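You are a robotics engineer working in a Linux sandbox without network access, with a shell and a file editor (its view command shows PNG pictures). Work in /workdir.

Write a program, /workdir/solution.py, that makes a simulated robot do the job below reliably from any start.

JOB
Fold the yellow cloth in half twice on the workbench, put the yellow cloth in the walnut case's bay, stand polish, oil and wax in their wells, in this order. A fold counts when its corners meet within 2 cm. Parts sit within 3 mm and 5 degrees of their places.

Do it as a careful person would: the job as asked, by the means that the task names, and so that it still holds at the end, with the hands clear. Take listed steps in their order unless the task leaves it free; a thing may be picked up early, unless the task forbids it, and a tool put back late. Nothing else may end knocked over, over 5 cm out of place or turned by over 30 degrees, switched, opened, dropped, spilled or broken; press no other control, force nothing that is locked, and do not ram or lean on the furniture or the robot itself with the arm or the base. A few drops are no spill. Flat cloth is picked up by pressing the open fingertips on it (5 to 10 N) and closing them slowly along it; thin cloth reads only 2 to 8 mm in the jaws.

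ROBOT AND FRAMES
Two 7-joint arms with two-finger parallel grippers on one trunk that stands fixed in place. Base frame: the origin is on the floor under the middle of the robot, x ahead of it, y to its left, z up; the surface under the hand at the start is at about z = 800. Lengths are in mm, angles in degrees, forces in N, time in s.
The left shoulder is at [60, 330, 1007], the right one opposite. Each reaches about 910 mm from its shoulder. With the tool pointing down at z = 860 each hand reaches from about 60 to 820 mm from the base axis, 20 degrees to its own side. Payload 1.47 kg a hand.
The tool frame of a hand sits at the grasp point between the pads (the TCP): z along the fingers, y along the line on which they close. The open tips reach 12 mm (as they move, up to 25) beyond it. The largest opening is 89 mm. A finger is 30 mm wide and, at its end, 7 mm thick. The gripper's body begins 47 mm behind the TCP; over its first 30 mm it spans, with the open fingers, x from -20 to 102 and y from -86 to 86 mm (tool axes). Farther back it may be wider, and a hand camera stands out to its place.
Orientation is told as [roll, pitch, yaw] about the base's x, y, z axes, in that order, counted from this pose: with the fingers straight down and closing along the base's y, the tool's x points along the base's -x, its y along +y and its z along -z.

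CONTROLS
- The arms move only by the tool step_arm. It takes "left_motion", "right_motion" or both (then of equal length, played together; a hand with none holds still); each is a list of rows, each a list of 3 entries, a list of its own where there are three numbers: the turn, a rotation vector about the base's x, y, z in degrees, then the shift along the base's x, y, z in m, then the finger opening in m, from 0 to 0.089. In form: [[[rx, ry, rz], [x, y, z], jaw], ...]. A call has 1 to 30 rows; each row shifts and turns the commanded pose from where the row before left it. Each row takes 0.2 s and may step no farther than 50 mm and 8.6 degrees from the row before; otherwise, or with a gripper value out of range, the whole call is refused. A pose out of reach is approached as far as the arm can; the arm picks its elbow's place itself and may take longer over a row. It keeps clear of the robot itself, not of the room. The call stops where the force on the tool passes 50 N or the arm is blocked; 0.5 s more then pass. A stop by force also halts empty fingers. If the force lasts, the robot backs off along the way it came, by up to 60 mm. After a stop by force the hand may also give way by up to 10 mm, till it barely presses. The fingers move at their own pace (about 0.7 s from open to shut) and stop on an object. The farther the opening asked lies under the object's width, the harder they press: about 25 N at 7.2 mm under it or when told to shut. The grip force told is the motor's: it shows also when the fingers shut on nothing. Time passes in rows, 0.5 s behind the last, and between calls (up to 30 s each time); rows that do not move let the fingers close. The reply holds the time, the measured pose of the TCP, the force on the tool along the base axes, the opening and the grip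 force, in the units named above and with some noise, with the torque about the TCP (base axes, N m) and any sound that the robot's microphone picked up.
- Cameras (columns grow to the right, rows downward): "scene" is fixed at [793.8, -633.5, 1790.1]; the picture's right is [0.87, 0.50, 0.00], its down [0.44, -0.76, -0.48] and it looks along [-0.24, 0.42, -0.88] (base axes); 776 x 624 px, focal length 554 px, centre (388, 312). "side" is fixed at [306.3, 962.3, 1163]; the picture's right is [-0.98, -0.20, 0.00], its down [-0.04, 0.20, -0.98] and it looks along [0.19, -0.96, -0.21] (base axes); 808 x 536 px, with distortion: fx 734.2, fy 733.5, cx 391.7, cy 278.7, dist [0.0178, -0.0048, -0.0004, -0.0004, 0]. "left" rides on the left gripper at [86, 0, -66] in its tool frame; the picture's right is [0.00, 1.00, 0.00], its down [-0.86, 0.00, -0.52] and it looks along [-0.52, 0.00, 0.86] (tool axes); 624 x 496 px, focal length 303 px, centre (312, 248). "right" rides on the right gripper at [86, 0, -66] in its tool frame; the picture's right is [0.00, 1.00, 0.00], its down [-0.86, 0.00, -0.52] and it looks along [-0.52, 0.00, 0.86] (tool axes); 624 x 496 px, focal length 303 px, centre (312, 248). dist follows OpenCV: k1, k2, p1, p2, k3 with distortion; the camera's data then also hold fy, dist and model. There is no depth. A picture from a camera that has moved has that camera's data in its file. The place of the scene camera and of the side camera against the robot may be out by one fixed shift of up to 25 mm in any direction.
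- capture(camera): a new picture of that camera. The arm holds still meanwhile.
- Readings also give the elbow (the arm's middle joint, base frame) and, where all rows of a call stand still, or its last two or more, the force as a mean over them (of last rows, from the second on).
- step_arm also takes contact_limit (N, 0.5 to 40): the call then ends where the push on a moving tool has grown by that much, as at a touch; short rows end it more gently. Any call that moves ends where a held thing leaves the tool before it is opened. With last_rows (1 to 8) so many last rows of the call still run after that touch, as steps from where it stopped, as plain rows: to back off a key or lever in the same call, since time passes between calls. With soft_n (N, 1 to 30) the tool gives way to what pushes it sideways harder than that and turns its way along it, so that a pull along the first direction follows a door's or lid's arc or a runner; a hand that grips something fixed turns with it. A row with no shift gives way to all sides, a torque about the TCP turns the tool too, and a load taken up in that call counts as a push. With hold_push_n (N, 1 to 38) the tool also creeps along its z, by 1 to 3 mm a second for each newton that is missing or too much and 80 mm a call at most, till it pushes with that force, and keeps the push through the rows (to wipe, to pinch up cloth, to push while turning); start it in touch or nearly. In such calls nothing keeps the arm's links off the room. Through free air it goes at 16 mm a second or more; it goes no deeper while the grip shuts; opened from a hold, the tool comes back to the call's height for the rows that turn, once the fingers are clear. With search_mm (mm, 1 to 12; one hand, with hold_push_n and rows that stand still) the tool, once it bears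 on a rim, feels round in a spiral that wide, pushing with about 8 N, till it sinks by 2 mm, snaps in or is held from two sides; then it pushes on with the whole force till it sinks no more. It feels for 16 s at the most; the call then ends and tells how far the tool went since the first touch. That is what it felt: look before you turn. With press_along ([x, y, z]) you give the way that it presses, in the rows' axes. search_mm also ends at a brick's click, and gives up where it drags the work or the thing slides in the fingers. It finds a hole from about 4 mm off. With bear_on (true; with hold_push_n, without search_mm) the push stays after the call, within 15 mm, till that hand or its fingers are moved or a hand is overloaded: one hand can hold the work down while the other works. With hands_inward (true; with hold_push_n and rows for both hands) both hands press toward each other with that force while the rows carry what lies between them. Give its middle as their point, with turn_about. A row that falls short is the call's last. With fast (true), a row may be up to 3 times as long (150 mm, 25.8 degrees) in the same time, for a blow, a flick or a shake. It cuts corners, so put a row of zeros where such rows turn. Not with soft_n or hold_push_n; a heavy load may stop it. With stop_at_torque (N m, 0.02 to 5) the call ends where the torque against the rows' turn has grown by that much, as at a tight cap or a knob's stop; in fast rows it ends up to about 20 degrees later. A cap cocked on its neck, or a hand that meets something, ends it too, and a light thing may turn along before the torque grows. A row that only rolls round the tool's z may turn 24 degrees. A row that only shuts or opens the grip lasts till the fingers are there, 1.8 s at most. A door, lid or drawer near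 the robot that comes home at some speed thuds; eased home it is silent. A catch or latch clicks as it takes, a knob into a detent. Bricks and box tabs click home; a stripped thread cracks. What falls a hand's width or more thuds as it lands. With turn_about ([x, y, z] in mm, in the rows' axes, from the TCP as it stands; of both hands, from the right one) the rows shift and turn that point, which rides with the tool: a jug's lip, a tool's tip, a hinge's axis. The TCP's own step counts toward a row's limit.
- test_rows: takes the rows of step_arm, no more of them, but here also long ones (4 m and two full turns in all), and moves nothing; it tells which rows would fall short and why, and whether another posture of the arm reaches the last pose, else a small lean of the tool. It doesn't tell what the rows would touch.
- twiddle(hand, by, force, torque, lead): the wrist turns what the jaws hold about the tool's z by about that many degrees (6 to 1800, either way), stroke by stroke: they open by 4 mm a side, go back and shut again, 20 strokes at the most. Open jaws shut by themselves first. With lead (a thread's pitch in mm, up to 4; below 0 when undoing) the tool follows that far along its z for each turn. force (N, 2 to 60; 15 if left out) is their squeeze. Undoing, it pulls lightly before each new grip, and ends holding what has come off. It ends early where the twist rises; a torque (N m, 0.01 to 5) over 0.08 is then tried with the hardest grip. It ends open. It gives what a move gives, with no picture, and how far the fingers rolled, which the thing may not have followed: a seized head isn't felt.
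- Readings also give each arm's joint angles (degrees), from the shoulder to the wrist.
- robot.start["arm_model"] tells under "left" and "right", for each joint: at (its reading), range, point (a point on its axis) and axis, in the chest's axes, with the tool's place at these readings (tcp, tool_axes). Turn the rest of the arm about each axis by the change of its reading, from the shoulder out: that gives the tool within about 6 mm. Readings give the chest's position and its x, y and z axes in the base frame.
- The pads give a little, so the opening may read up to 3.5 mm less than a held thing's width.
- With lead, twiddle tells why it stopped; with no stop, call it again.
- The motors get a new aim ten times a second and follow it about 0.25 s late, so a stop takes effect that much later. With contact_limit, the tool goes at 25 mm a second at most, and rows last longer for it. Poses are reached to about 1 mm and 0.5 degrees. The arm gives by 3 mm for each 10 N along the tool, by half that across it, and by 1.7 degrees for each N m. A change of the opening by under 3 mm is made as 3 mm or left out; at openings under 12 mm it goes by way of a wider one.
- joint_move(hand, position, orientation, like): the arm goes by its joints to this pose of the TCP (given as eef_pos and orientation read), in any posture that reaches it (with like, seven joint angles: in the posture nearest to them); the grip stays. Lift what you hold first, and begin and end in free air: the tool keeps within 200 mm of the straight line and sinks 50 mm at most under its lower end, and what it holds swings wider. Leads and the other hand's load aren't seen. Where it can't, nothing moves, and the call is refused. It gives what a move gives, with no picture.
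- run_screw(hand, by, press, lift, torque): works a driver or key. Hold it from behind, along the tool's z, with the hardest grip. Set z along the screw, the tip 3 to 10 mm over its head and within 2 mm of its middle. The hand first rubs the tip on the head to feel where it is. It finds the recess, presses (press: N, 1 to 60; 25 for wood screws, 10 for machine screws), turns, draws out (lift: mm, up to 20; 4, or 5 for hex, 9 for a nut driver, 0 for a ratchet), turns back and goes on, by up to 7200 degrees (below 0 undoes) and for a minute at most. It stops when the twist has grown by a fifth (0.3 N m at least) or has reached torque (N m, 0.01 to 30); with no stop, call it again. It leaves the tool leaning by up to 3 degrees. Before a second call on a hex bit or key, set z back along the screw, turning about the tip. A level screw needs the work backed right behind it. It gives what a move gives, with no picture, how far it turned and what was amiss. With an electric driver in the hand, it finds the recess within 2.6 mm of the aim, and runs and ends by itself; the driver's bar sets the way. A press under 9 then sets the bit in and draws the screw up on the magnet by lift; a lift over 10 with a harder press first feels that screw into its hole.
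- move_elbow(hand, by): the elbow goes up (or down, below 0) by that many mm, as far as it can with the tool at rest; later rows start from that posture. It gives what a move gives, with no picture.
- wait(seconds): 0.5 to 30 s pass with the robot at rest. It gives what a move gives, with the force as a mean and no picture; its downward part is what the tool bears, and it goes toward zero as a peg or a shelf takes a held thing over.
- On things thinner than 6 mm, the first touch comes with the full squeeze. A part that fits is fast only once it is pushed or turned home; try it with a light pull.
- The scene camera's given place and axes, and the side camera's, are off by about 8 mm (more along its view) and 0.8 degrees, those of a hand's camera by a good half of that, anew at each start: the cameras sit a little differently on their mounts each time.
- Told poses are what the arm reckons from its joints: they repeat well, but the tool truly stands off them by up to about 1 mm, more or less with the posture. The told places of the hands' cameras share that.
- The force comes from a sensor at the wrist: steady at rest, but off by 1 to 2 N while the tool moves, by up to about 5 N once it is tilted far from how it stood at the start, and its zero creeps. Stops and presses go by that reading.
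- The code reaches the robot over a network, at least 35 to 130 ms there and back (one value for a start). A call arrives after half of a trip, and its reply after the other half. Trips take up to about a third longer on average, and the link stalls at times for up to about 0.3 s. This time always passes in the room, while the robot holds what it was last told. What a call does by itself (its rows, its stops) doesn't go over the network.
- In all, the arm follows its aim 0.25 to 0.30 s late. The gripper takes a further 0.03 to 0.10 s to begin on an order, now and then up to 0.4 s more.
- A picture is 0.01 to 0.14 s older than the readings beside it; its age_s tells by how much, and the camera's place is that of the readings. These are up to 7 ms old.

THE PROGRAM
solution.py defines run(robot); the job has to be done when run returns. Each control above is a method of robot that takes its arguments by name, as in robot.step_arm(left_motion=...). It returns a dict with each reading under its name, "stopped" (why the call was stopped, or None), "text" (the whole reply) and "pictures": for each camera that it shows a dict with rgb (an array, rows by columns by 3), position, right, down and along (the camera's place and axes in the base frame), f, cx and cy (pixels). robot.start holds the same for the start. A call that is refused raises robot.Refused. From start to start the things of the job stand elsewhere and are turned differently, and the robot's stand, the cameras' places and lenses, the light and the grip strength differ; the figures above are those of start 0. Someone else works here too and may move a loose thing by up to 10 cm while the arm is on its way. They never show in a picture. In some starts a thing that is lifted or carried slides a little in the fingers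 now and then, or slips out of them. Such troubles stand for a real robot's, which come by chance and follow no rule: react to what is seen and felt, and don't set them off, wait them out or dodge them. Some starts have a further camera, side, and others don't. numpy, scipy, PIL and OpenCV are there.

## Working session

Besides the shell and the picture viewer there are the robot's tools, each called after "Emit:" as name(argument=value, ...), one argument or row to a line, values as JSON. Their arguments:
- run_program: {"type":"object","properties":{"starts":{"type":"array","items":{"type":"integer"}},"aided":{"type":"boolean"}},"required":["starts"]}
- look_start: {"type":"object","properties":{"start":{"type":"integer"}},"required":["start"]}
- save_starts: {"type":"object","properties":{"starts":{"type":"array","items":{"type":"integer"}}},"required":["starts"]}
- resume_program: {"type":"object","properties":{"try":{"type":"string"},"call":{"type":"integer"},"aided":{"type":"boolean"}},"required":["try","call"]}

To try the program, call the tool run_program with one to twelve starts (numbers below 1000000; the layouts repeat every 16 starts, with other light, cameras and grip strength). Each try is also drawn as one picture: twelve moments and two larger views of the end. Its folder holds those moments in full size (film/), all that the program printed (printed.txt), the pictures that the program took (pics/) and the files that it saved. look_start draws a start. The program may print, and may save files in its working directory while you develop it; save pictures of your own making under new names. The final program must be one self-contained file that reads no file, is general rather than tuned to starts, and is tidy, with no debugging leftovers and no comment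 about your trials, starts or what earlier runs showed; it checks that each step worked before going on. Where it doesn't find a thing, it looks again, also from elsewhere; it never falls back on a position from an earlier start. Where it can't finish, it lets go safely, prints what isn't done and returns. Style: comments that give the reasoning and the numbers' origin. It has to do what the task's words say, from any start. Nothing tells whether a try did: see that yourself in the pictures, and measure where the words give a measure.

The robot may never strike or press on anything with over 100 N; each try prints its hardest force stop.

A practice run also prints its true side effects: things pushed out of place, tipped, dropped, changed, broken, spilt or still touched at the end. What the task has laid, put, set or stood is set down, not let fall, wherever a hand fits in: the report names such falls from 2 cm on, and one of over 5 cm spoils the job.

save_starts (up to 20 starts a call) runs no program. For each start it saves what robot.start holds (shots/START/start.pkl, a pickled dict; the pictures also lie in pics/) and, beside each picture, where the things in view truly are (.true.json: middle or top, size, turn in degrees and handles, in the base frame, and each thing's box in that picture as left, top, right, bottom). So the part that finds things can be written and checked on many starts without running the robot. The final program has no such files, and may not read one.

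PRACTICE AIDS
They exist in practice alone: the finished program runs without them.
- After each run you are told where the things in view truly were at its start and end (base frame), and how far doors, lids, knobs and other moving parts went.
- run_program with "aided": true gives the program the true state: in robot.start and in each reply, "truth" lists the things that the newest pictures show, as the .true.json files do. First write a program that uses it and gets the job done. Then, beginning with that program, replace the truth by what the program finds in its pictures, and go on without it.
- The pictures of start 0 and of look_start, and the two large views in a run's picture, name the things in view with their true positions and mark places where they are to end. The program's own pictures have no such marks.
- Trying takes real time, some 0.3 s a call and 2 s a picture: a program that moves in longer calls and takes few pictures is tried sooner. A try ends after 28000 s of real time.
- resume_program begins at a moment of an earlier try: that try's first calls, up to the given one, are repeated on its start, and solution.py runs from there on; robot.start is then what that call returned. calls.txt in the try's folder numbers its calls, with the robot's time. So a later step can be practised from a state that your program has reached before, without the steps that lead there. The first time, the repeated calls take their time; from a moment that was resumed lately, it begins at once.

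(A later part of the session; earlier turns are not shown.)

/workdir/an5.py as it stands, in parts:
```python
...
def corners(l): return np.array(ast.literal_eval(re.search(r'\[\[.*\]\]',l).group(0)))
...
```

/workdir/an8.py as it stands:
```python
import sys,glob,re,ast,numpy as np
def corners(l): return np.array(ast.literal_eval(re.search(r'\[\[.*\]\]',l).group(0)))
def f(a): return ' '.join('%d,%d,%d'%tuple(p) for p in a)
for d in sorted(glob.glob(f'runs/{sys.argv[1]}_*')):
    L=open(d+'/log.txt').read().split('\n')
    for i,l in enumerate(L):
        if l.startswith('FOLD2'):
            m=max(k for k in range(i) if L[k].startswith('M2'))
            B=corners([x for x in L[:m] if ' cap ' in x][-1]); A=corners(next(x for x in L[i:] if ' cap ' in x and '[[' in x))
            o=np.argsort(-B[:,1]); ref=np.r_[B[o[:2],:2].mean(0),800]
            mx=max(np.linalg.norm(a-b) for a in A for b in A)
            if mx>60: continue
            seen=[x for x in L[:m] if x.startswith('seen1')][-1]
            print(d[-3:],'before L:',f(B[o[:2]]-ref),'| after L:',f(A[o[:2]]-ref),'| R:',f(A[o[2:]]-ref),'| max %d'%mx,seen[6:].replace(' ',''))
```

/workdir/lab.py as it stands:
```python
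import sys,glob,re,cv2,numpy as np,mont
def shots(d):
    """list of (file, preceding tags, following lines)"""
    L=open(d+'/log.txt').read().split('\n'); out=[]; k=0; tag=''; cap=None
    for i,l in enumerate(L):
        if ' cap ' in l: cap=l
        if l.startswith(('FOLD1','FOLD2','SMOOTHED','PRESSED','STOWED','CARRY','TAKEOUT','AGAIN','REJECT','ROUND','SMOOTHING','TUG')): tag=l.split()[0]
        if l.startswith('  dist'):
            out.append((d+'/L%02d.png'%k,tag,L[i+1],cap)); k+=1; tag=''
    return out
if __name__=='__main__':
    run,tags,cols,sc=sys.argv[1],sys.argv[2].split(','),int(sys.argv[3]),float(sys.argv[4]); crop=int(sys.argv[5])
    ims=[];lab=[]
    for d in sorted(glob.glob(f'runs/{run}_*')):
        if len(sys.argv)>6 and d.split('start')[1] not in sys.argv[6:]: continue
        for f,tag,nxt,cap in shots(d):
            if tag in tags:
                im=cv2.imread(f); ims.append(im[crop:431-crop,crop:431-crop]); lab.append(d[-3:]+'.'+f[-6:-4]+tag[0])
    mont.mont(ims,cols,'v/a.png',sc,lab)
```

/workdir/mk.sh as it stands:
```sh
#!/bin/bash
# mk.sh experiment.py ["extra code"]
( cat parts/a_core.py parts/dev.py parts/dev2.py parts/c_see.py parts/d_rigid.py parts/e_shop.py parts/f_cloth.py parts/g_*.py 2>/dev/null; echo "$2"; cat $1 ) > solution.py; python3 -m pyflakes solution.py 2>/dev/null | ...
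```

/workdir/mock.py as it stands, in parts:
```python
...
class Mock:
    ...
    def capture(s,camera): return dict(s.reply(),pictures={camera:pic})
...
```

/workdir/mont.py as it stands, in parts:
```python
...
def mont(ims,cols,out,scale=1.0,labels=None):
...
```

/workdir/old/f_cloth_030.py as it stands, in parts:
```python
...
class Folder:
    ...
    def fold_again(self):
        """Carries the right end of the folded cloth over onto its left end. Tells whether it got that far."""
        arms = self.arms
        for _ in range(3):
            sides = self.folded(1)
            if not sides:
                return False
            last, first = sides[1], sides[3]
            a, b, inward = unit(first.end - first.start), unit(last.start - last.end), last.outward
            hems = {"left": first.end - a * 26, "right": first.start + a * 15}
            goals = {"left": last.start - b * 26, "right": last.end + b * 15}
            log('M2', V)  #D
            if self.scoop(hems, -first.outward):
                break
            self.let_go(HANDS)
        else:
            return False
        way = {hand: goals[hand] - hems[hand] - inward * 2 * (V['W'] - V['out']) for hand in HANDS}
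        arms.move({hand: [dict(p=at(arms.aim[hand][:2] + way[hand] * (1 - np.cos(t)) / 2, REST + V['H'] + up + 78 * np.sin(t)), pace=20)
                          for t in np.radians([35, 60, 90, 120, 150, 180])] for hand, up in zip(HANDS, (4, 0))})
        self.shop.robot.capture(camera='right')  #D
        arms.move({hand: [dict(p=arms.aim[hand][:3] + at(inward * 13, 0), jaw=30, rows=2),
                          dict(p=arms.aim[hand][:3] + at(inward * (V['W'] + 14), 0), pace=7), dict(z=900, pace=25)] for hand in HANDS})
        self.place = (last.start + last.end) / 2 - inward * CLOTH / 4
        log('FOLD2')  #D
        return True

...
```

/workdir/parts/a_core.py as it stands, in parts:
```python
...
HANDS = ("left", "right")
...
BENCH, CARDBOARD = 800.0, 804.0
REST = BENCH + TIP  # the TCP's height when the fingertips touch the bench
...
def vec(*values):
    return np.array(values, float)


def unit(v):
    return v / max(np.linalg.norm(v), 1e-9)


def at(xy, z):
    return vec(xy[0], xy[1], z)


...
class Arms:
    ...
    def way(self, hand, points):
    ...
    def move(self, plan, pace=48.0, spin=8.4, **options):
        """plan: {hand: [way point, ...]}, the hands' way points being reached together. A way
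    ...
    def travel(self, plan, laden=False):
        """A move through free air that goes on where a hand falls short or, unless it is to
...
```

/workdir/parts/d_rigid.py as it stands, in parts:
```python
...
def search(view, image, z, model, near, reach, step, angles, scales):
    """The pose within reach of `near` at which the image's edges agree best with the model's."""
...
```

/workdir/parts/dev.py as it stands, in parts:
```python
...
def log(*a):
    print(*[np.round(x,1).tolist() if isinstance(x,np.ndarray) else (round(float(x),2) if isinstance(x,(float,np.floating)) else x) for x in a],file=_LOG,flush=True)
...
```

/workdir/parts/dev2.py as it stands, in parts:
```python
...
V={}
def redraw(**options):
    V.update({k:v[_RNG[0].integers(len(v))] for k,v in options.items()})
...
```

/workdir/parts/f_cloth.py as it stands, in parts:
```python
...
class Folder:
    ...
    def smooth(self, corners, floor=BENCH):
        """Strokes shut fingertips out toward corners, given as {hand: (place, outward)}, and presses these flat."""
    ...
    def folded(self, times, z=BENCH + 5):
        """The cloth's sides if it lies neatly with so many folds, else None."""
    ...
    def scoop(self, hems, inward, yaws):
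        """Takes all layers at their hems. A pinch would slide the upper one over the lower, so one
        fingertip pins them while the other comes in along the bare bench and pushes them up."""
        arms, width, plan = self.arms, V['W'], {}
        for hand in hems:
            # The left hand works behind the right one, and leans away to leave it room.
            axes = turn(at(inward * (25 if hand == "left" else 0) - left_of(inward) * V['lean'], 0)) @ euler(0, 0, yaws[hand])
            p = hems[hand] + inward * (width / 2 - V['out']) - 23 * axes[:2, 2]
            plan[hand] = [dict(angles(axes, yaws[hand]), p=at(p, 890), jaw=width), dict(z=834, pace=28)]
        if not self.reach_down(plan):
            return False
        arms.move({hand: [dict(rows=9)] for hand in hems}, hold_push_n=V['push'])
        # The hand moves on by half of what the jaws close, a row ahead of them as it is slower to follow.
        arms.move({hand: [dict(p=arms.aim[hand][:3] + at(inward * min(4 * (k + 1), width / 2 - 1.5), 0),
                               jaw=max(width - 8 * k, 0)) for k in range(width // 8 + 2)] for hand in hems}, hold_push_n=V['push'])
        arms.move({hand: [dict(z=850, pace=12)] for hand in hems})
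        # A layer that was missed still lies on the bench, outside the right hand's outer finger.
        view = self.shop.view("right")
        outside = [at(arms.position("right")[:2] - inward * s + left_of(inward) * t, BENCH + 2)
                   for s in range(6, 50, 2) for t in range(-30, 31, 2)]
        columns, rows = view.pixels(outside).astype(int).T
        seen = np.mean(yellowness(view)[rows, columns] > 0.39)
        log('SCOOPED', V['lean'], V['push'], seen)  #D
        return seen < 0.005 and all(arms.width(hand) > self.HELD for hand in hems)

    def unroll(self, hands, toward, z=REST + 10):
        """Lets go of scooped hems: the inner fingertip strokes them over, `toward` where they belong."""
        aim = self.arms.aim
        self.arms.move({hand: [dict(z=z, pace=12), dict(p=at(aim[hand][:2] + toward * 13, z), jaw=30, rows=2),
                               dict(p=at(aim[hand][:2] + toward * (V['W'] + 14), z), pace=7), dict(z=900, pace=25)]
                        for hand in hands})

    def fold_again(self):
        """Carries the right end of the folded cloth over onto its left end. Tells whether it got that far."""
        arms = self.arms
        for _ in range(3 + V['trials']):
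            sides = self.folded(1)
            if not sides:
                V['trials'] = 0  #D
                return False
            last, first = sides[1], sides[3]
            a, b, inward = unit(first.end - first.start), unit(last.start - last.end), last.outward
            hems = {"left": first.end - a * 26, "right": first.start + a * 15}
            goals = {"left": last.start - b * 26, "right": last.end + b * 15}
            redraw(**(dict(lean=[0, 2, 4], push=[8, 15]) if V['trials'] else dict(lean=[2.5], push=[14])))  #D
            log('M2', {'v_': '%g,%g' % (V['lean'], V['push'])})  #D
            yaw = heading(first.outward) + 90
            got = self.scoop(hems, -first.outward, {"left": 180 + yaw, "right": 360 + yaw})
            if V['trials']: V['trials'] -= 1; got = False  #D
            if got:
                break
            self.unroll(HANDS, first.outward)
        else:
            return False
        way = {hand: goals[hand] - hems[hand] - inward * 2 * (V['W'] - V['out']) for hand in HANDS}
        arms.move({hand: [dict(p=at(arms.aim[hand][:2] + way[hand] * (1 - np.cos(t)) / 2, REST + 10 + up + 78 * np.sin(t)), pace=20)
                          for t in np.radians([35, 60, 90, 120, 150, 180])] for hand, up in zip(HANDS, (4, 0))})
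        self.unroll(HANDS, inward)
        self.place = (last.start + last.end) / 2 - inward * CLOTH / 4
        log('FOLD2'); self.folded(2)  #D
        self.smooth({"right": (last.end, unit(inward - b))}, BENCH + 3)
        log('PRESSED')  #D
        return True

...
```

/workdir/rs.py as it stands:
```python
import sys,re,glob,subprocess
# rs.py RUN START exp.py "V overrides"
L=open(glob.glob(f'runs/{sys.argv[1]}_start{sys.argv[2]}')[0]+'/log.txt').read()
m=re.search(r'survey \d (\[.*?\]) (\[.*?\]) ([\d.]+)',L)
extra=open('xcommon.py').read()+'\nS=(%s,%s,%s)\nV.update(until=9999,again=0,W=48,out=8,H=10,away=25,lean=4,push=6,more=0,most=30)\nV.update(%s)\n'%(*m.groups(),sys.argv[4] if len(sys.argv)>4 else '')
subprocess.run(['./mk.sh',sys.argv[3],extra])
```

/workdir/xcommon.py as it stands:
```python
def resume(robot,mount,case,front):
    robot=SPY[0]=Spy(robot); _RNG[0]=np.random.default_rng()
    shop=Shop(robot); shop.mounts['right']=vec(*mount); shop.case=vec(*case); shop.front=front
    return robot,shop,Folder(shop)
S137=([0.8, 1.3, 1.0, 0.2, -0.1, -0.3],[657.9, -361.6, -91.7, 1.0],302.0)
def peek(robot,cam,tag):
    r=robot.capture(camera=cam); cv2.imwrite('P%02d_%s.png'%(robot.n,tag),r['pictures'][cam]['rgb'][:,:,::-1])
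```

View /workdir/v/a.png

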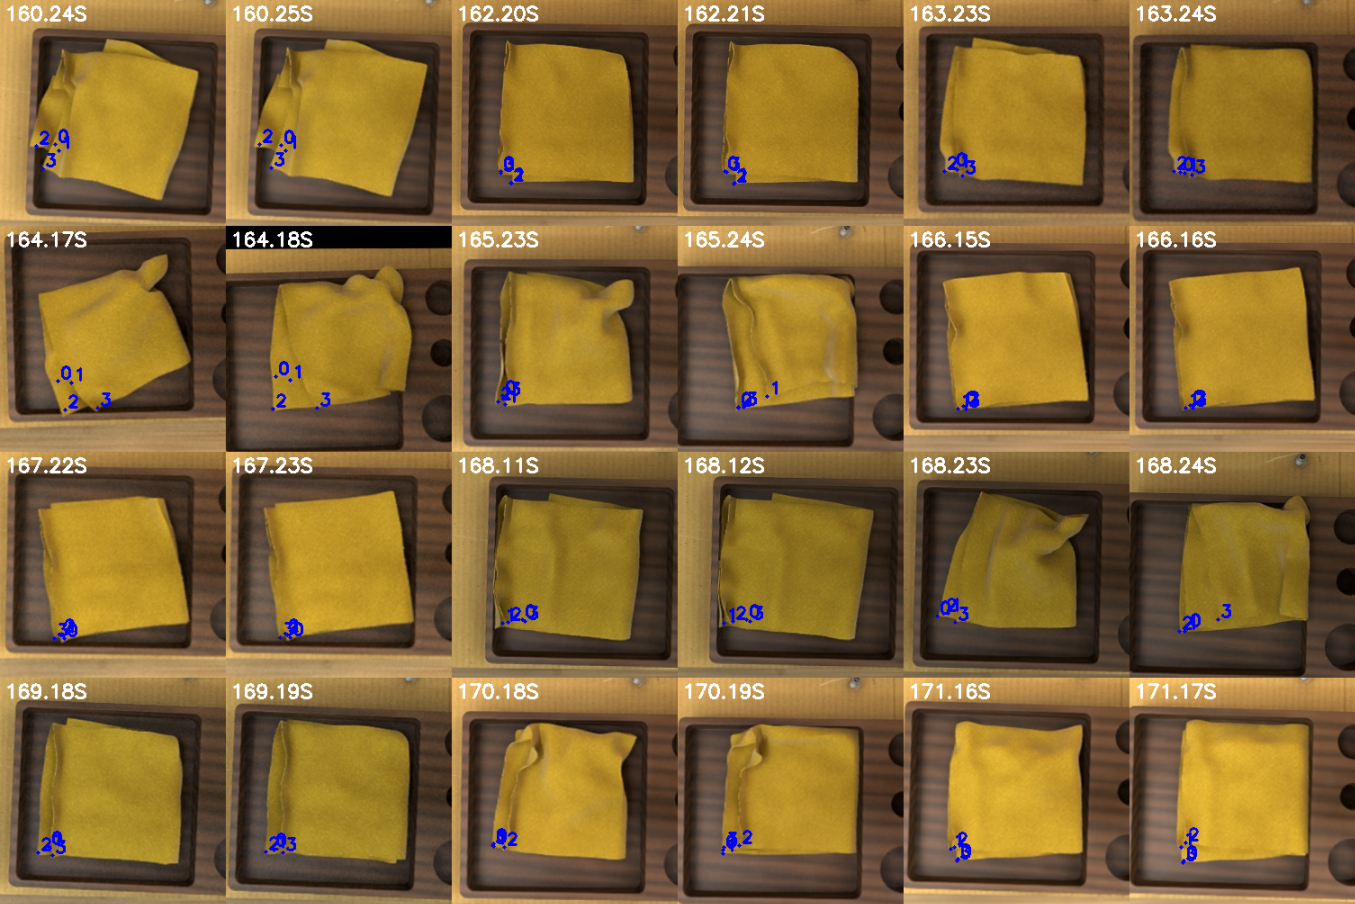

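```bash
cd /workdir && python3 an8.py 034 | cut -c1-125; python3 lab.py 034 FOLD2 7 0.95 110; cp v/a.png v/b.png; python3 - <<'E'
import glob,cv2,mont,re,numpy as np
ims=[];lab=[]
for s in (160,162,166,169,170):
    d=f'runs/034_start{s}'; L=open(d+'/log.txt').read().split('\n'); P=sorted(f for f in glob.glob(d+'/pics/*.png') if '/000_' not in f)
    j=next(k for k,l in enumerate(L) if l.startswith('SCOOPED')); n=sum(' cap ' in x for x in L[:j])
    ims.append(cv2.imread(P[n])[40:250,330:540]); lab.append(str(s))
mont.mont(ims,5,'v/c.png',1.33,lab)
a,b=cv2.imread('v/b.png'),cv2.imread('v/c.png'); w=max(a.shape[1],b.shape[1]); cv2.imwrite('v/a.png',np.vstack([np.pad(x,((0,0),(0,w-x.shape[1]),(0,0))) for x in (a,b)]))
E
```

```text
160 before L: 2,2,1 -2,-2,1 | after L: 9,6,1 3,2,1 | R: -2,1,3 6,36,1 | max 36 [273,146,281,143][1,1,1,3][4,3,7,10]-2
162 before L: 1,0,6 -1,0,10 | after L: 2,-5,2 -2,-6,2 | R: 1,-1,19 8,1,19 | max 21 [288,143,293,145][2,1,3,1][1,2,3,8]0
163 before L: 0,5,1 0,-5,2 | after L: 6,-4,1 6,-9,2 | R: 2,-19,22 0,6,1 | max 32 [290,144,295,145][3,1,1,0][2,1,5,4]0
164 before L: 4,5,1 -4,-5,1 | after L: 6,2,1 -3,-7,1 | R: -14,27,5 -9,9,11 | max 36 [273,142,280,145][2,1,3,6][7,2,8,6]0
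165 before L: 2,2,2 -2,-2,2 | after L: 8,4,1 3,1,1 | R: 0,21,15 -1,8,14 | max 24 [278,143,282,144][1,0,2,4][0,0,5,4]-4
166 before L: 0,0,1 0,0,1 | after L: 3,2,1 2,2,2 | R: -4,3,17 -3,-5,18 | max 19 [290,144,293,144][2,3,1,1][0,11,7,4]0
167 before L: 0,2,1 0,-2,1 | after L: 1,5,1 0,0,1 | R: -2,16,1 -7,2,18 | max 22 [290,142,296,145][2,2,3,0][0,0,7,6]0
168 before L: 0,5,15 0,-5,9 | after L: -4,1,2 -3,-4,1 | R: -5,-4,5 -17,30,13 | max 39 [277,143,278,143][0,1,2,3][0,1,3,1]-9
168 before L: 1,2,8 -1,-2,7 | after L: 9,1,1 5,-2,2 | R: -5,-7,8 -4,13,1 | max 21 [288,144,298,143][3,0,3,0][0,2,5,3]0
169 before L: 1,3,1 -1,-3,2 | after L: 8,-6,1 6,-10,1 | R: -8,-4,13 -8,-16,15 | max 24 [289,143,294,147][2,1,1,3][0,2,5,9]0
170 before L: 2,1,2 -2,-1,1 | after L: 0,31,3 -2,29,1 | R: -2,42,9 9,27,21 | max 22 [290,144,295,142][0,1,1,1][6,13,5,5]-1
171 before L: 0,1,1 0,-1,2 | after L: -4,-2,1 -3,-5,2 | R: 10,11,11 12,4,18 | max 24 [289,142,291,147][3,0,2,0][0,1,4,10]1
```

View /workdir/v/a.png

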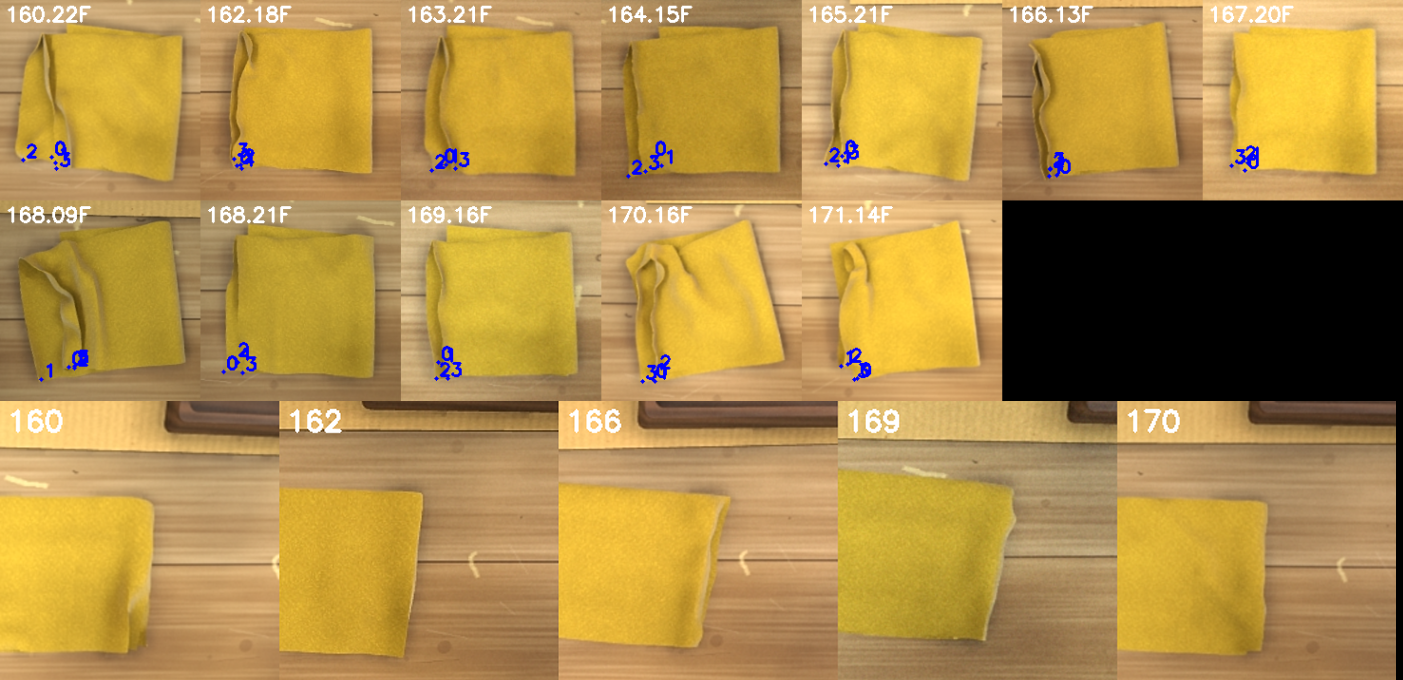

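```bash
cd /workdir && cat > x6.py <<'E'
def run(robot):
    robot,shop,f=resume(robot,*S); arms=f.arms
    f.place=vec(S[2]+100,20)
    f.smooth=lambda *a: None; real=f.folded; f.folded=lambda t,*a: real(t) if t==1 else None
    f.fold_again()
    def view(tag):
        arms.travel({'left':[dict(z=900),dict(p=vec(400,240,880),roll=0,pitch=0,yaw=270,jaw=80),dict(z=850)],'right':[dict(z=950),dict(p=vec(350,-80,1000))]})
        peek(robot,'left',tag)
    view('a')
    C=robot.corners(); y=C[:,1].mean()
    for tag,x,dy in (('b',455,-6),('c',390,-6),('d',335,-6)):
        arms.travel({'left':[dict(z=880,jaw=0),dict(p=vec(x,y+dy-25,880),yaw=180),dict(z=845,pace=20),dict(p=vec(x,y+dy,836),pace=8)]})
        arms.move({'left':[dict(rows=10)]},hold_push_n=8)
        robot.capture(camera='left')
        view(tag)
E
python3 rs.py 030 151 x6.py "trials=0"
```

```text
(no output)
```

Emit:
resume_program(
  try="030_start151",
  call=75,
  aided=true,
)

```text
start 151: the program ran to its end; ended at 262 s after 34 calls; force stops 0; side effects: none; picture: runs/035_start151/film.png
truly, at the start (base frame, mm): yellow cloth middle [602.0, 224.0, 819.0], its own corners [[644.0, 247.0, 801.0], [580.0, 339.0, 801.0], [634.0, 304.0, 816.0], [589.0, 79.0, 804.0]], 26% lying open; workbench top [510.0, -80.0, 802.0], turned -90.0 degrees; walnut case's bay top [617.0, -268.0, 812.0], turned -91.0 degrees; walnut case middle [617.0, -308.0, 818.0], turned -91.0 degrees; guitar polish bottle middle [687.0, -504.0, 854.0], turned -87.0 degrees; fretboard oil bottle middle [612.0, -503.0, 846.0], turned -84.0 degrees; fret wax tin middle [537.0, -502.0, 822.0], turned -91.0 degrees; black neck bolt middle [794.0, 30.0, 840.0], turned -99.0 degrees; left bench drawer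 middle [472.0, 150.0, 678.0], slid to 0.0 (shut 0.0, open 340.0); mahogany trial block middle [794.0, 30.0, 818.0], turned -99.0 degrees; cardboard sheet middle [679.0, -229.0, 802.0], turned -90.0 degrees
truly, at the end (base frame, mm): yellow cloth middle [410.0, 66.0, 803.0], its own corners [[338.0, 135.0, 808.0], [342.0, 118.0, 801.0], [341.0, 114.0, 801.0], [337.0, 143.0, 811.0]], 28% lying open; workbench top [510.0, -80.0, 802.0], turned -90.0 degrees; walnut case's bay top [617.0, -268.0, 812.0], turned -91.0 degrees; walnut case middle [617.0, -308.0, 818.0], turned -91.0 degrees; guitar polish bottle middle [687.0, -504.0, 854.0], turned -87.0 degrees; fretboard oil bottle middle [612.0, -503.0, 846.0], turned -84.0 degrees; fret wax tin middle [537.0, -502.0, 822.0], turned -91.0 degrees; left bench drawer middle [472.0, 150.0, 678.0], slid to 0.0 (shut 0.0, open 340.0); vise jaw middle [258.0, 530.0, 858.0], slid to 80.0 (shut 0.0, open 90.0); vise handle middle [171.0, 530.0, 840.0], turned to 7200.0 degrees (shut 0.0, open 8100.0); cardboard sheet middle [679.0, -229.0, 802.0], turned -90.0 degrees; sanding block middle [820.0, 270.0, 815.0], turned -10.0 degrees; black neck bolt middle [794.0, 30.0, 840.0], turned -99.0 degrees; mahogany trial block middle [794.0, 30.0, 818.0], turned -99.0 degrees
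truly, parts that move: left bench drawer slides from 0 (shut) to 340 (open) mm: 0 at the start, 0 to 0 on the way, 0 at the end; vise jaw slides from 0 (shut) to 90 (open) mm: 80 at the start, 80 to 80 on the way, 80 at the end; vise handle turns from 0 (shut) to 8100 (open) degrees: 7200 at the start, 7200 to 7200 on the way, 7200 at the end
```

```bash
cd /workdir; grep -E "cap|SCOOP|Err" runs/035*/log.txt | cut -c1-150;  grep -B1 "cap left" runs/035*/log.txt | grep -v cap | cut -c1-90; python3 - <<'E'
import glob,cv2,mont
fs=sorted(glob.glob('runs/035*/P*.png'))
mont.mont([cv2.imread(f)[20:200,150:470] for f in fs],2,'v/a.png',2.2,[f[-9:-4] for f in fs])
E
```

```text
#2 cap right [[319, -146, 801], [325, 151, 801], [322, 146, 803], [320, -145, 802]] 0.51 810.0
#7 cap right [[322, -119, 821], [333, 145, 801], [330, 140, 803], [327, -106, 826]] 0.44 841.0
SCOOPED 2.5 14 0.05
#10 cap right [[314, -154, 801], [345, 127, 801], [343, 122, 802], [320, -152, 802]] 0.5 815.0
#15 cap right [[325, -116, 830], [354, 123, 801], [351, 118, 802], [331, -117, 830]] 0.43 845.0
SCOOPED 2.5 14 0.0
#19 cap left [[340, 128, 821], [342, 119, 801], [341, 115, 801], [339, 141, 812]] 0.27 825.0
#22 cap left [[340, 133, 815], [342, 119, 801], [341, 115, 801], [340, 141, 813]] 0.27 818.0
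#24 cap left [[339, 132, 815], [342, 119, 801], [341, 115, 801], [339, 140, 813]] 0.28 817.0
#27 cap left [[342, 133, 815], [343, 118, 801], [342, 114, 802], [340, 142, 813]] 0.28 818.0
#29 cap left [[339, 132, 812], [342, 118, 801], [341, 114, 801], [338, 141, 812]] 0.28 817.0
#32 cap left [[340, 135, 802], [343, 118, 800], [343, 114, 801], [335, 142, 808]] 0.28 817.0
#34 cap left [[338, 135, 808], [342, 118, 801], [341, 114, 801], [337, 143, 811]] 0.28 817.0
#18 t=229.7(4s) l[400.0, 239.0, 850.8] [0, 0, -90] F[0.5, -0.2, -0.2] w79.9 g0| r[349.8, -
--
#21 t=236.7(13s) l[456.1, 117.7, 826.7] [0, 0, 180] F[-1.8, 0.6, 8.0] w0.0 g21| 
#23 t=240.3(8s) l[399.6, 238.3, 850.8] [0, 0, -90] F[0.6, 0.5, 0.7] w80.2 g0| r[349.8, -79
--
#26 t=247.4(11s) l[391.6, 117.4, 826.5] [0, 0, 180] F[-1.5, 0.7, 8.4] w0.0 g23| 
#28 t=251.0(6s) l[399.9, 238.1, 850.9] [0, 0, -90] F[0.4, 0.0, -0.1] w79.9 g0| r[350.1, -8
--
#31 t=258.1(14s) l[336.3, 117.0, 826.4] [0, 0, 180] F[-0.9, 0.5, 8.5] w0.0 g20| 
#33 t=261.7(9s) l[400.0, 240.9, 851.3] [0, 0, -90] F[0.5, 0.2, -0.6] w80.2 g0| r[350.3, -8
```

View /workdir/v/a.png

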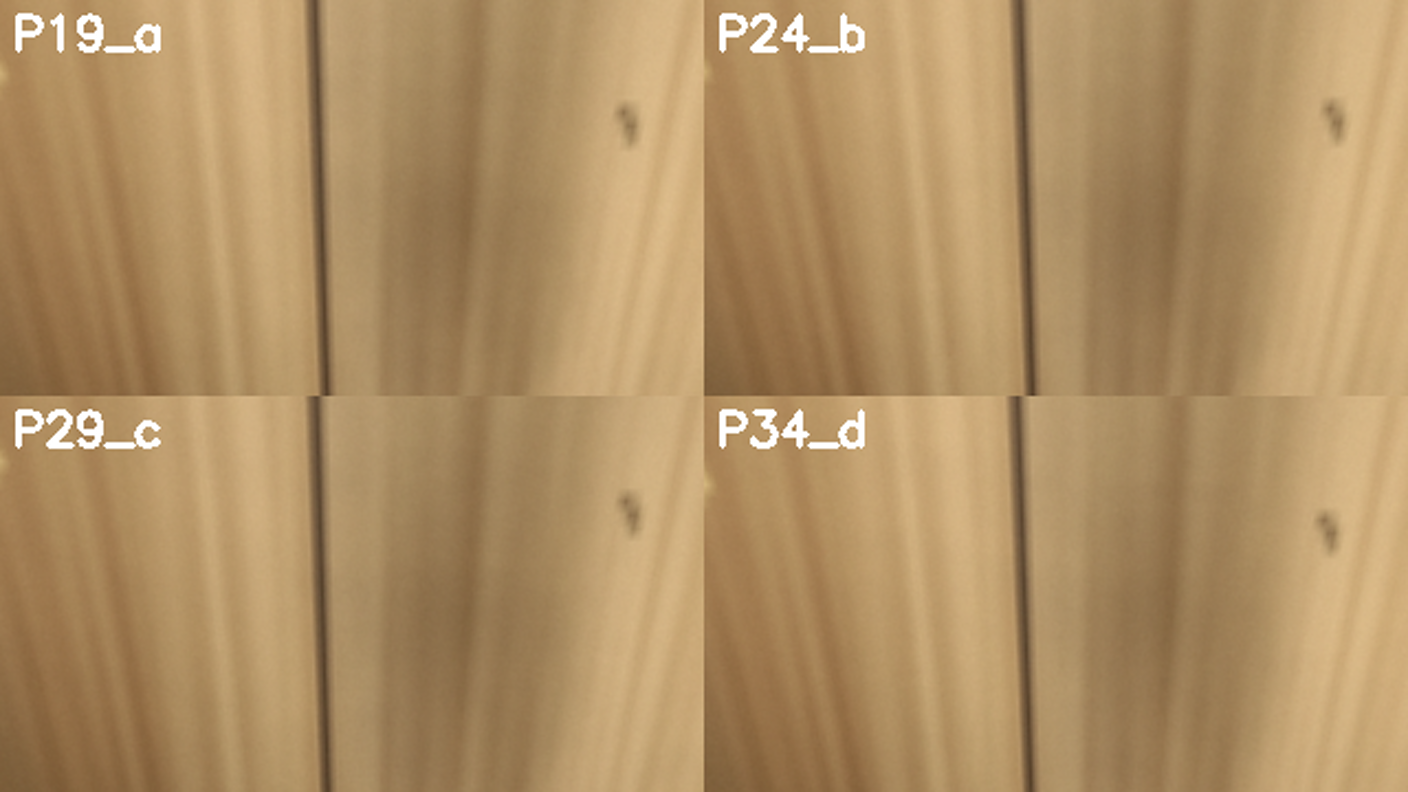

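```bash
cd /workdir && python3 - <<'E'
import glob,cv2,mont
fs=sorted(glob.glob('runs/035*/P*.png'))
mont.mont([cv2.imread(f)[300:470,190:430][::-1,::-1] for f in fs],4,'v/a.png',1.5,[f[-9:-4] for f in fs])
E
```

```text
(no output)
```

View /workdir/v/a.png

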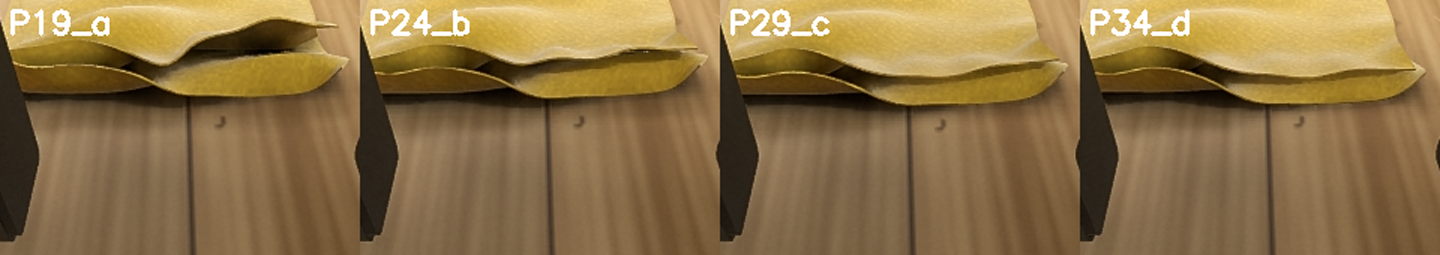

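```bash
cd /workdir && python3 - <<'E'
s=open('parts/f_cloth.py').read()
s=s.replace("jaw=max(width - 8 * k, 0)) for k in range(width // 8 + 2)]","jaw=max(width - 8 * k, V['shut'])) for k in range(width // 8 + 2)]")
a=s.index('    def unroll('); b=s.index('    def fold_again(')
s=s[:a]+'''    def unroll(self, hands, toward):
        """Lets go of scooped hems: one fingertip strokes them over, `toward` where they belong."""
        aim, plan = self.arms.aim, {}
        for hand in hands:
            z = REST + V['H'] + 5 * (hand == "left")
            plan[hand] = [dict(z=z, pace=12), dict(p=at(aim[hand][:2] + toward * 13, z), jaw=30, rows=2),
                          dict(p=at(aim[hand][:2] + toward * (V['W'] + 14), z), pace=7), dict(z=900, pace=25)]
        self.arms.move(plan)

'''+s[b:]
s=s.replace("            redraw(**(dict(lean=[0, 2, 4], push=[8, 15]) if V['trials'] else dict(lean=[2.5], push=[14])))  #D\n","")
s=s.replace("inward * 2 * (V['W'] - V['out']) for hand","inward * (2 * (V['W'] - V['out']) + V['short']) for hand")
s=s.replace("REST + 10 + up + 78 * np.sin(t)","REST + V['H'] + up + 78 * np.sin(t)").replace("zip(HANDS, (4, 0))","zip(HANDS, (5, 0))")
s=s.replace('''        log('FOLD2'); self.folded(2)  #D
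        self.smooth({"right": (last.end, unit(inward - b))}, BENCH + 3)
''','''        log('FOLD2'); self.shop.robot.capture(camera='right')  #D
        arms.move({hand: [dict(p=at(arms.aim[hand][:2] + way[hand] * 0 - inward * (V['W'] + 14 - (V['W'] - V['out']) - V['short'] + V['at']), 870), jaw=0, pace=30),
                          dict(z=838, pace=15)] for hand in HANDS})
        arms.move({hand: [dict(rows=8)] for hand in HANDS}, hold_push_n=V['press'])
        arms.move({hand: [dict(z=900, pace=30)] for hand in HANDS})
''')
open('parts/f_cloth.py','w').write(s)
s=open('rs.py').read()
s=s.replace("H=10,away=25,lean=4,push=6,more=0,most=30","H=10,lean=4,push=14,trials=0,shut=0,short=0,at=8,press=6")
open('rs.py','w').write(s)
E
cat > x6.py <<'E'
def run(robot):
    robot,shop,f=resume(robot,*S); arms=f.arms
    f.place=vec(S[2]+100,20); log(V)
    f.fold_again(); f.folded(2)
E
cat > tr.py <<'E'
import sys,glob,re,ast,numpy as np,cv2,mont
ims=[];lab=[]
for r in sys.argv[1:]:
    d=glob.glob(f'runs/{r}_*')[0]; L=open(d+'/log.txt').read().split('\n'); ref=None; print(r,end=' ')
    for i,l in enumerate(L):
        if ' cap ' in l and '[[' in l:
            C=np.array(ast.literal_eval(re.search(r'\[\[.*\]\]',l).group(0)))
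            if ref is None: o=np.lexsort((C[:,2],-(C[:,1]>C[:,1].mean()).astype(int))); ref=np.r_[C[o[:2],:2].mean(0),800]; continue
            print('[%s] w%s max%d'%(' '.join('%d,%d,%d'%tuple(p) for p in C[o]-ref),'/'.join(re.findall(r' w([\d.]+) g',L[i-1] if ' t=' in L[i-1] else '')),max(np.linalg.norm(a-b) for a in C for b in C)),end='\n    ')
        if l.startswith(('seen2','Trace','SCOOPED')): print(l,end=' ')
    print()
    fs=sorted(glob.glob(d+'/L*.png'))
    if fs: ims.append(cv2.imread(fs[-1])[100:-100,100:-100]); lab.append(r)
mont.mont(ims,5,'v/a.png',1.2,lab)
E
python3 rs.py 030 151 x6.py "shut=5"
```

```text
(no output)
```

Emit:
resume_program(
  try="030_start151",
  call=75,
  aided=true,
)

```text
start 151: the program ran to its end; ended at 213 s after 15 calls; force stops 0; side effects: none; picture: runs/036_start151/film.png
truly, at the start (base frame, mm): yellow cloth middle [602.0, 224.0, 819.0], its own corners [[644.0, 247.0, 801.0], [580.0, 339.0, 801.0], [634.0, 304.0, 816.0], [589.0, 79.0, 804.0]], 26% lying open; workbench top [510.0, -80.0, 802.0], turned -90.0 degrees; walnut case's bay top [617.0, -268.0, 812.0], turned -91.0 degrees; walnut case middle [617.0, -308.0, 818.0], turned -91.0 degrees; guitar polish bottle middle [687.0, -504.0, 854.0], turned -87.0 degrees; fretboard oil bottle middle [612.0, -503.0, 846.0], turned -84.0 degrees; fret wax tin middle [537.0, -502.0, 822.0], turned -91.0 degrees; black neck bolt middle [794.0, 30.0, 840.0], turned -99.0 degrees; left bench drawer middle [472.0, 150.0, 678.0], slid to 0.0 (shut 0.0, open 340.0); mahogany trial block middle [794.0, 30.0, 818.0], turned -99.0 degrees; cardboard sheet middle [679.0, -229.0, 802.0], turned -90.0 degrees
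truly, at the end (base frame, mm): yellow cloth middle [389.0, 21.0, 804.0], its own corners [[322.0, -48.0, 802.0], [327.0, 150.0, 801.0], [325.0, 145.0, 803.0], [324.0, -54.0, 801.0]], 39% lying open; workbench top [510.0, -80.0, 802.0], turned -90.0 degrees; walnut case's bay top [617.0, -268.0, 812.0], turned -91.0 degrees; walnut case middle [617.0, -308.0, 818.0], turned -91.0 degrees; guitar polish bottle middle [687.0, -504.0, 854.0], turned -87.0 degrees; fretboard oil bottle middle [612.0, -503.0, 846.0], turned -84.0 degrees; fret wax tin middle [537.0, -502.0, 822.0], turned -91.0 degrees; vise jaw middle [258.0, 530.0, 858.0], slid to 80.0 (shut 0.0, open 90.0); vise handle middle [171.0, 530.0, 840.0], turned to 7200.0 degrees (shut 0.0, open 8100.0); oil bottle cap middle [670.0, 620.0, 943.0], turned -80.0 degrees
truly, parts that move: left bench drawer slides from 0 (shut) to 340 (open) mm: 0 at the start, 0 to 0 on the way, 0 at the end; vise jaw slides from 0 (shut) to 90 (open) mm: 80 at the start, 80 to 80 on the way, 80 at the end; vise handle turns from 0 (shut) to 8100 (open) degrees: 7200 at the start, 7200 to 7200 on the way, 7200 at the end
```

```bash
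cd /workdir && python3 rs.py 030 151 x6.py "H=15"
```

```text
(no output)
```

Emit:
resume_program(
  try="030_start151",
  call=75,
  aided=true,
)

```text
start 151: the program ran to its end; ended at 212 s after 12 calls; force stops 0; side effects: none; picture: runs/037_start151/film.png
truly, at the start (base frame, mm): yellow cloth middle [602.0, 224.0, 819.0], its own corners [[644.0, 247.0, 801.0], [580.0, 339.0, 801.0], [634.0, 304.0, 816.0], [589.0, 79.0, 804.0]], 26% lying open; workbench top [510.0, -80.0, 802.0], turned -90.0 degrees; walnut case's bay top [617.0, -268.0, 812.0], turned -91.0 degrees; walnut case middle [617.0, -308.0, 818.0], turned -91.0 degrees; guitar polish bottle middle [687.0, -504.0, 854.0], turned -87.0 degrees; fretboard oil bottle middle [612.0, -503.0, 846.0], turned -84.0 degrees; fret wax tin middle [537.0, -502.0, 822.0], turned -91.0 degrees; black neck bolt middle [794.0, 30.0, 840.0], turned -99.0 degrees; left bench drawer middle [472.0, 150.0, 678.0], slid to 0.0 (shut 0.0, open 340.0); mahogany trial block middle [794.0, 30.0, 818.0], turned -99.0 degrees; cardboard sheet middle [679.0, -229.0, 802.0], turned -90.0 degrees
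truly, at the end (base frame, mm): yellow cloth middle [388.0, 1.0, 802.0], its own corners [[326.0, -135.0, 801.0], [325.0, 150.0, 801.0], [322.0, 145.0, 803.0], [320.0, -136.0, 802.0]], 49% lying open; workbench top [510.0, -80.0, 802.0], turned -90.0 degrees; walnut case's bay top [617.0, -268.0, 812.0], turned -91.0 degrees; walnut case middle [617.0, -308.0, 818.0], turned -91.0 degrees; guitar polish bottle middle [687.0, -504.0, 854.0], turned -87.0 degrees; fretboard oil bottle middle [612.0, -503.0, 846.0], turned -84.0 degrees; fret wax tin middle [537.0, -502.0, 822.0], turned -91.0 degrees; vise jaw middle [258.0, 530.0, 858.0], slid to 80.0 (shut 0.0, open 90.0); vise handle middle [171.0, 530.0, 840.0], turned to 7200.0 degrees (shut 0.0, open 8100.0)
truly, parts that move: left bench drawer slides from 0 (shut) to 340 (open) mm: 0 at the start, 0 to 0 on the way, 0 at the end; vise jaw slides from 0 (shut) to 90 (open) mm: 80 at the start, 80 to 80 on the way, 80 at the end; vise handle turns from 0 (shut) to 8100 (open) degrees: 7200 at the start, 7200 to 7200 on the way, 7200 at the end
```

```bash
cd /workdir && python3 rs.py 030 151 x6.py "W=32,out=7,lean=5"
```

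```text
(no output)
```

Emit:
resume_program(
  try="030_start151",
  call=75,
  aided=true,
)

```text
start 151: the program ran to its end; ended at 221 s after 15 calls; force stops 0; side effects: none; picture: runs/038_start151/film.png
truly, at the start (base frame, mm): yellow cloth middle [602.0, 224.0, 819.0], its own corners [[644.0, 247.0, 801.0], [580.0, 339.0, 801.0], [634.0, 304.0, 816.0], [589.0, 79.0, 804.0]], 26% lying open; workbench top [510.0, -80.0, 802.0], turned -90.0 degrees; walnut case's bay top [617.0, -268.0, 812.0], turned -91.0 degrees; walnut case middle [617.0, -308.0, 818.0], turned -91.0 degrees; guitar polish bottle middle [687.0, -504.0, 854.0], turned -87.0 degrees; fretboard oil bottle middle [612.0, -503.0, 846.0], turned -84.0 degrees; fret wax tin middle [537.0, -502.0, 822.0], turned -91.0 degrees; black neck bolt middle [794.0, 30.0, 840.0], turned -99.0 degrees; left bench drawer middle [472.0, 150.0, 678.0], slid to 0.0 (shut 0.0, open 340.0); mahogany trial block middle [794.0, 30.0, 818.0], turned -99.0 degrees; cardboard sheet middle [679.0, -229.0, 802.0], turned -90.0 degrees
truly, at the end (base frame, mm): yellow cloth middle [388.0, 83.0, 804.0], its own corners [[326.0, 153.0, 806.0], [322.0, 146.0, 801.0], [320.0, 142.0, 801.0], [330.0, 168.0, 801.0]], 27% lying open; workbench top [510.0, -80.0, 802.0], turned -90.0 degrees; walnut case's bay top [617.0, -268.0, 812.0], turned -91.0 degrees; walnut case middle [617.0, -308.0, 818.0], turned -91.0 degrees; guitar polish bottle middle [687.0, -504.0, 854.0], turned -87.0 degrees; fretboard oil bottle middle [612.0, -503.0, 846.0], turned -84.0 degrees; fret wax tin middle [537.0, -502.0, 822.0], turned -91.0 degrees; vise jaw middle [258.0, 530.0, 858.0], slid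 to 80.0 (shut 0.0, open 90.0); vise handle middle [171.0, 530.0, 840.0], turned to 7200.0 degrees (shut 0.0, open 8100.0); oil bottle cap middle [670.0, 620.0, 943.0], turned -80.0 degrees
truly, parts that move: left bench drawer slides from 0 (shut) to 340 (open) mm: 0 at the start, 0 to 0 on the way, 0 at the end; vise jaw slides from 0 (shut) to 90 (open) mm: 80 at the start, 80 to 80 on the way, 80 at the end; vise handle turns from 0 (shut) to 8100 (open) degrees: 7200 at the start, 7200 to 7200 on the way, 7200 at the end
```

```bash
cd /workdir; python3 tr.py 036 037 038
```

```text
036 [3,0,1 0,-6,3 12,-252,25 0,-252,40] w4.4/2.7 max255
    SCOOPED 4 14 0.0 [3,1,1 1,-3,3 0,-196,2 -8,-199,3] w max201
    [3,1,1 1,-3,3 -1,-196,2 0,-202,1] w0.0/88.7 max204
    seen2 [241, 144, 207, 149] [6, 0, 3, 7] [14, 2, 1, 3] -3 
037 [1,1,1 -1,-3,3 6,-282,1 -2,-255,30] w3.1/9.9 max284
    SCOOPED 4 14 0.19 [1,1,1 -1,-3,3 2,-283,1 -3,-284,2] w29.9/86.4 max286
    [1,1,1 -1,-3,3 2,-283,1 -3,-284,2] w29.9/88.7 max286
    seen2 [276, 145, 281, 145] [2, 0, 1, 5] [4, 0, 3, 10] -2 
038 [-1,-3,1 -4,-8,3 3,-276,22 0,-268,29] w2.0/2.7 max273
    SCOOPED 5 14 0.0 [-1,-2,1 -3,-6,1 2,-4,6 5,15,11] w max25
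    [-1,-2,1 -3,-6,1 2,4,6 6,19,1] w0.0/88.7 max27
    seen2 [142, 143, 154, 147] [1, 4, 3, 0] [1, 9, 9, 2] -2 
```

View /workdir/v/a.png

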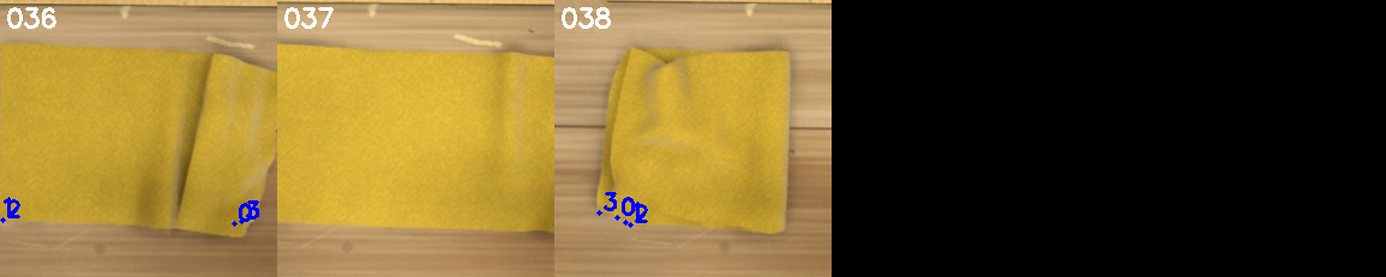

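```bash
cd /workdir && ls -t old x*.py e*.py | head -50 | tr '\n' ' '; echo; cat x2.py x5.py | cut -c1-220; for r in 021 022 023 024 025 026 027 029; do echo $r $(ls -d runs/${r}_* | wc -l) $(sed -n '/^def run/,$p' $(ls -d runs/${r}_*|head -1)/solution.py | wc -l); done
```

```text
x6.py x3.py xcommon.py x5.py x4.py x2.py x1.py e13.py e12.py e11.py e10.py e9.py e8.py e7.py ecommon.py e6.py e5.py e4.py e3.py e2.py e1.py  old: f_cloth_030.py f_cloth_021.py f_cloth_020.py f_cloth_019.py f_cloth_018.py f_cloth_017.py f_cloth_016.py b_calib.py 
def run(robot):
    robot=SPY[0]=Spy(robot)
    variants(robot,until=[230])
    shop=Shop(robot); shop.survey(); f=Folder(shop)
    try:
        if f.fold_once(f.spread()):
            log('FOLD1'); sides=four_sides(f.outline(380))
            if f.fold_again(sides):
                log('FOLD2')
                if f.stow(f.outline(300)):
                    log('STOWED'); v=shop.look('right',at(f.place,812),300); shot(v,np.array([f.place+d for d in ((50,50),(-50,50),(-50,-50),(50,-50))]),816)
    except Exception as e:
        import traceback; log('unfinished',traceback.format_exc())
    s=Stower(shop)
    try:
        for part in PARTS:
            log('PART',part.name); s.stand(part)
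    except Unfinished as e: log('unfinished',e)
def run(robot):
    robot,shop,f=resume(robot,*S137); arms=f.arms
    def say(): log('J',[(h,arms.now[h+'_joint angles'],arms.now[h+'_elbow']) for h in HANDS])
    say(); peek(robot,'scene','a')
    arms.move({h:[dict(z=1020)] for h in HANDS}); say(); peek(robot,'scene','b')
    try: peek(robot,'side','b')
    except Exception: pass
    arms.now=robot.move_elbow(hand='left',by=150); say(); peek(robot,'scene','c')
021 1 13
022 1 15
023 1 14
024 1 17
025 1 7
026 1 5
027 1 4
029 1 8
```

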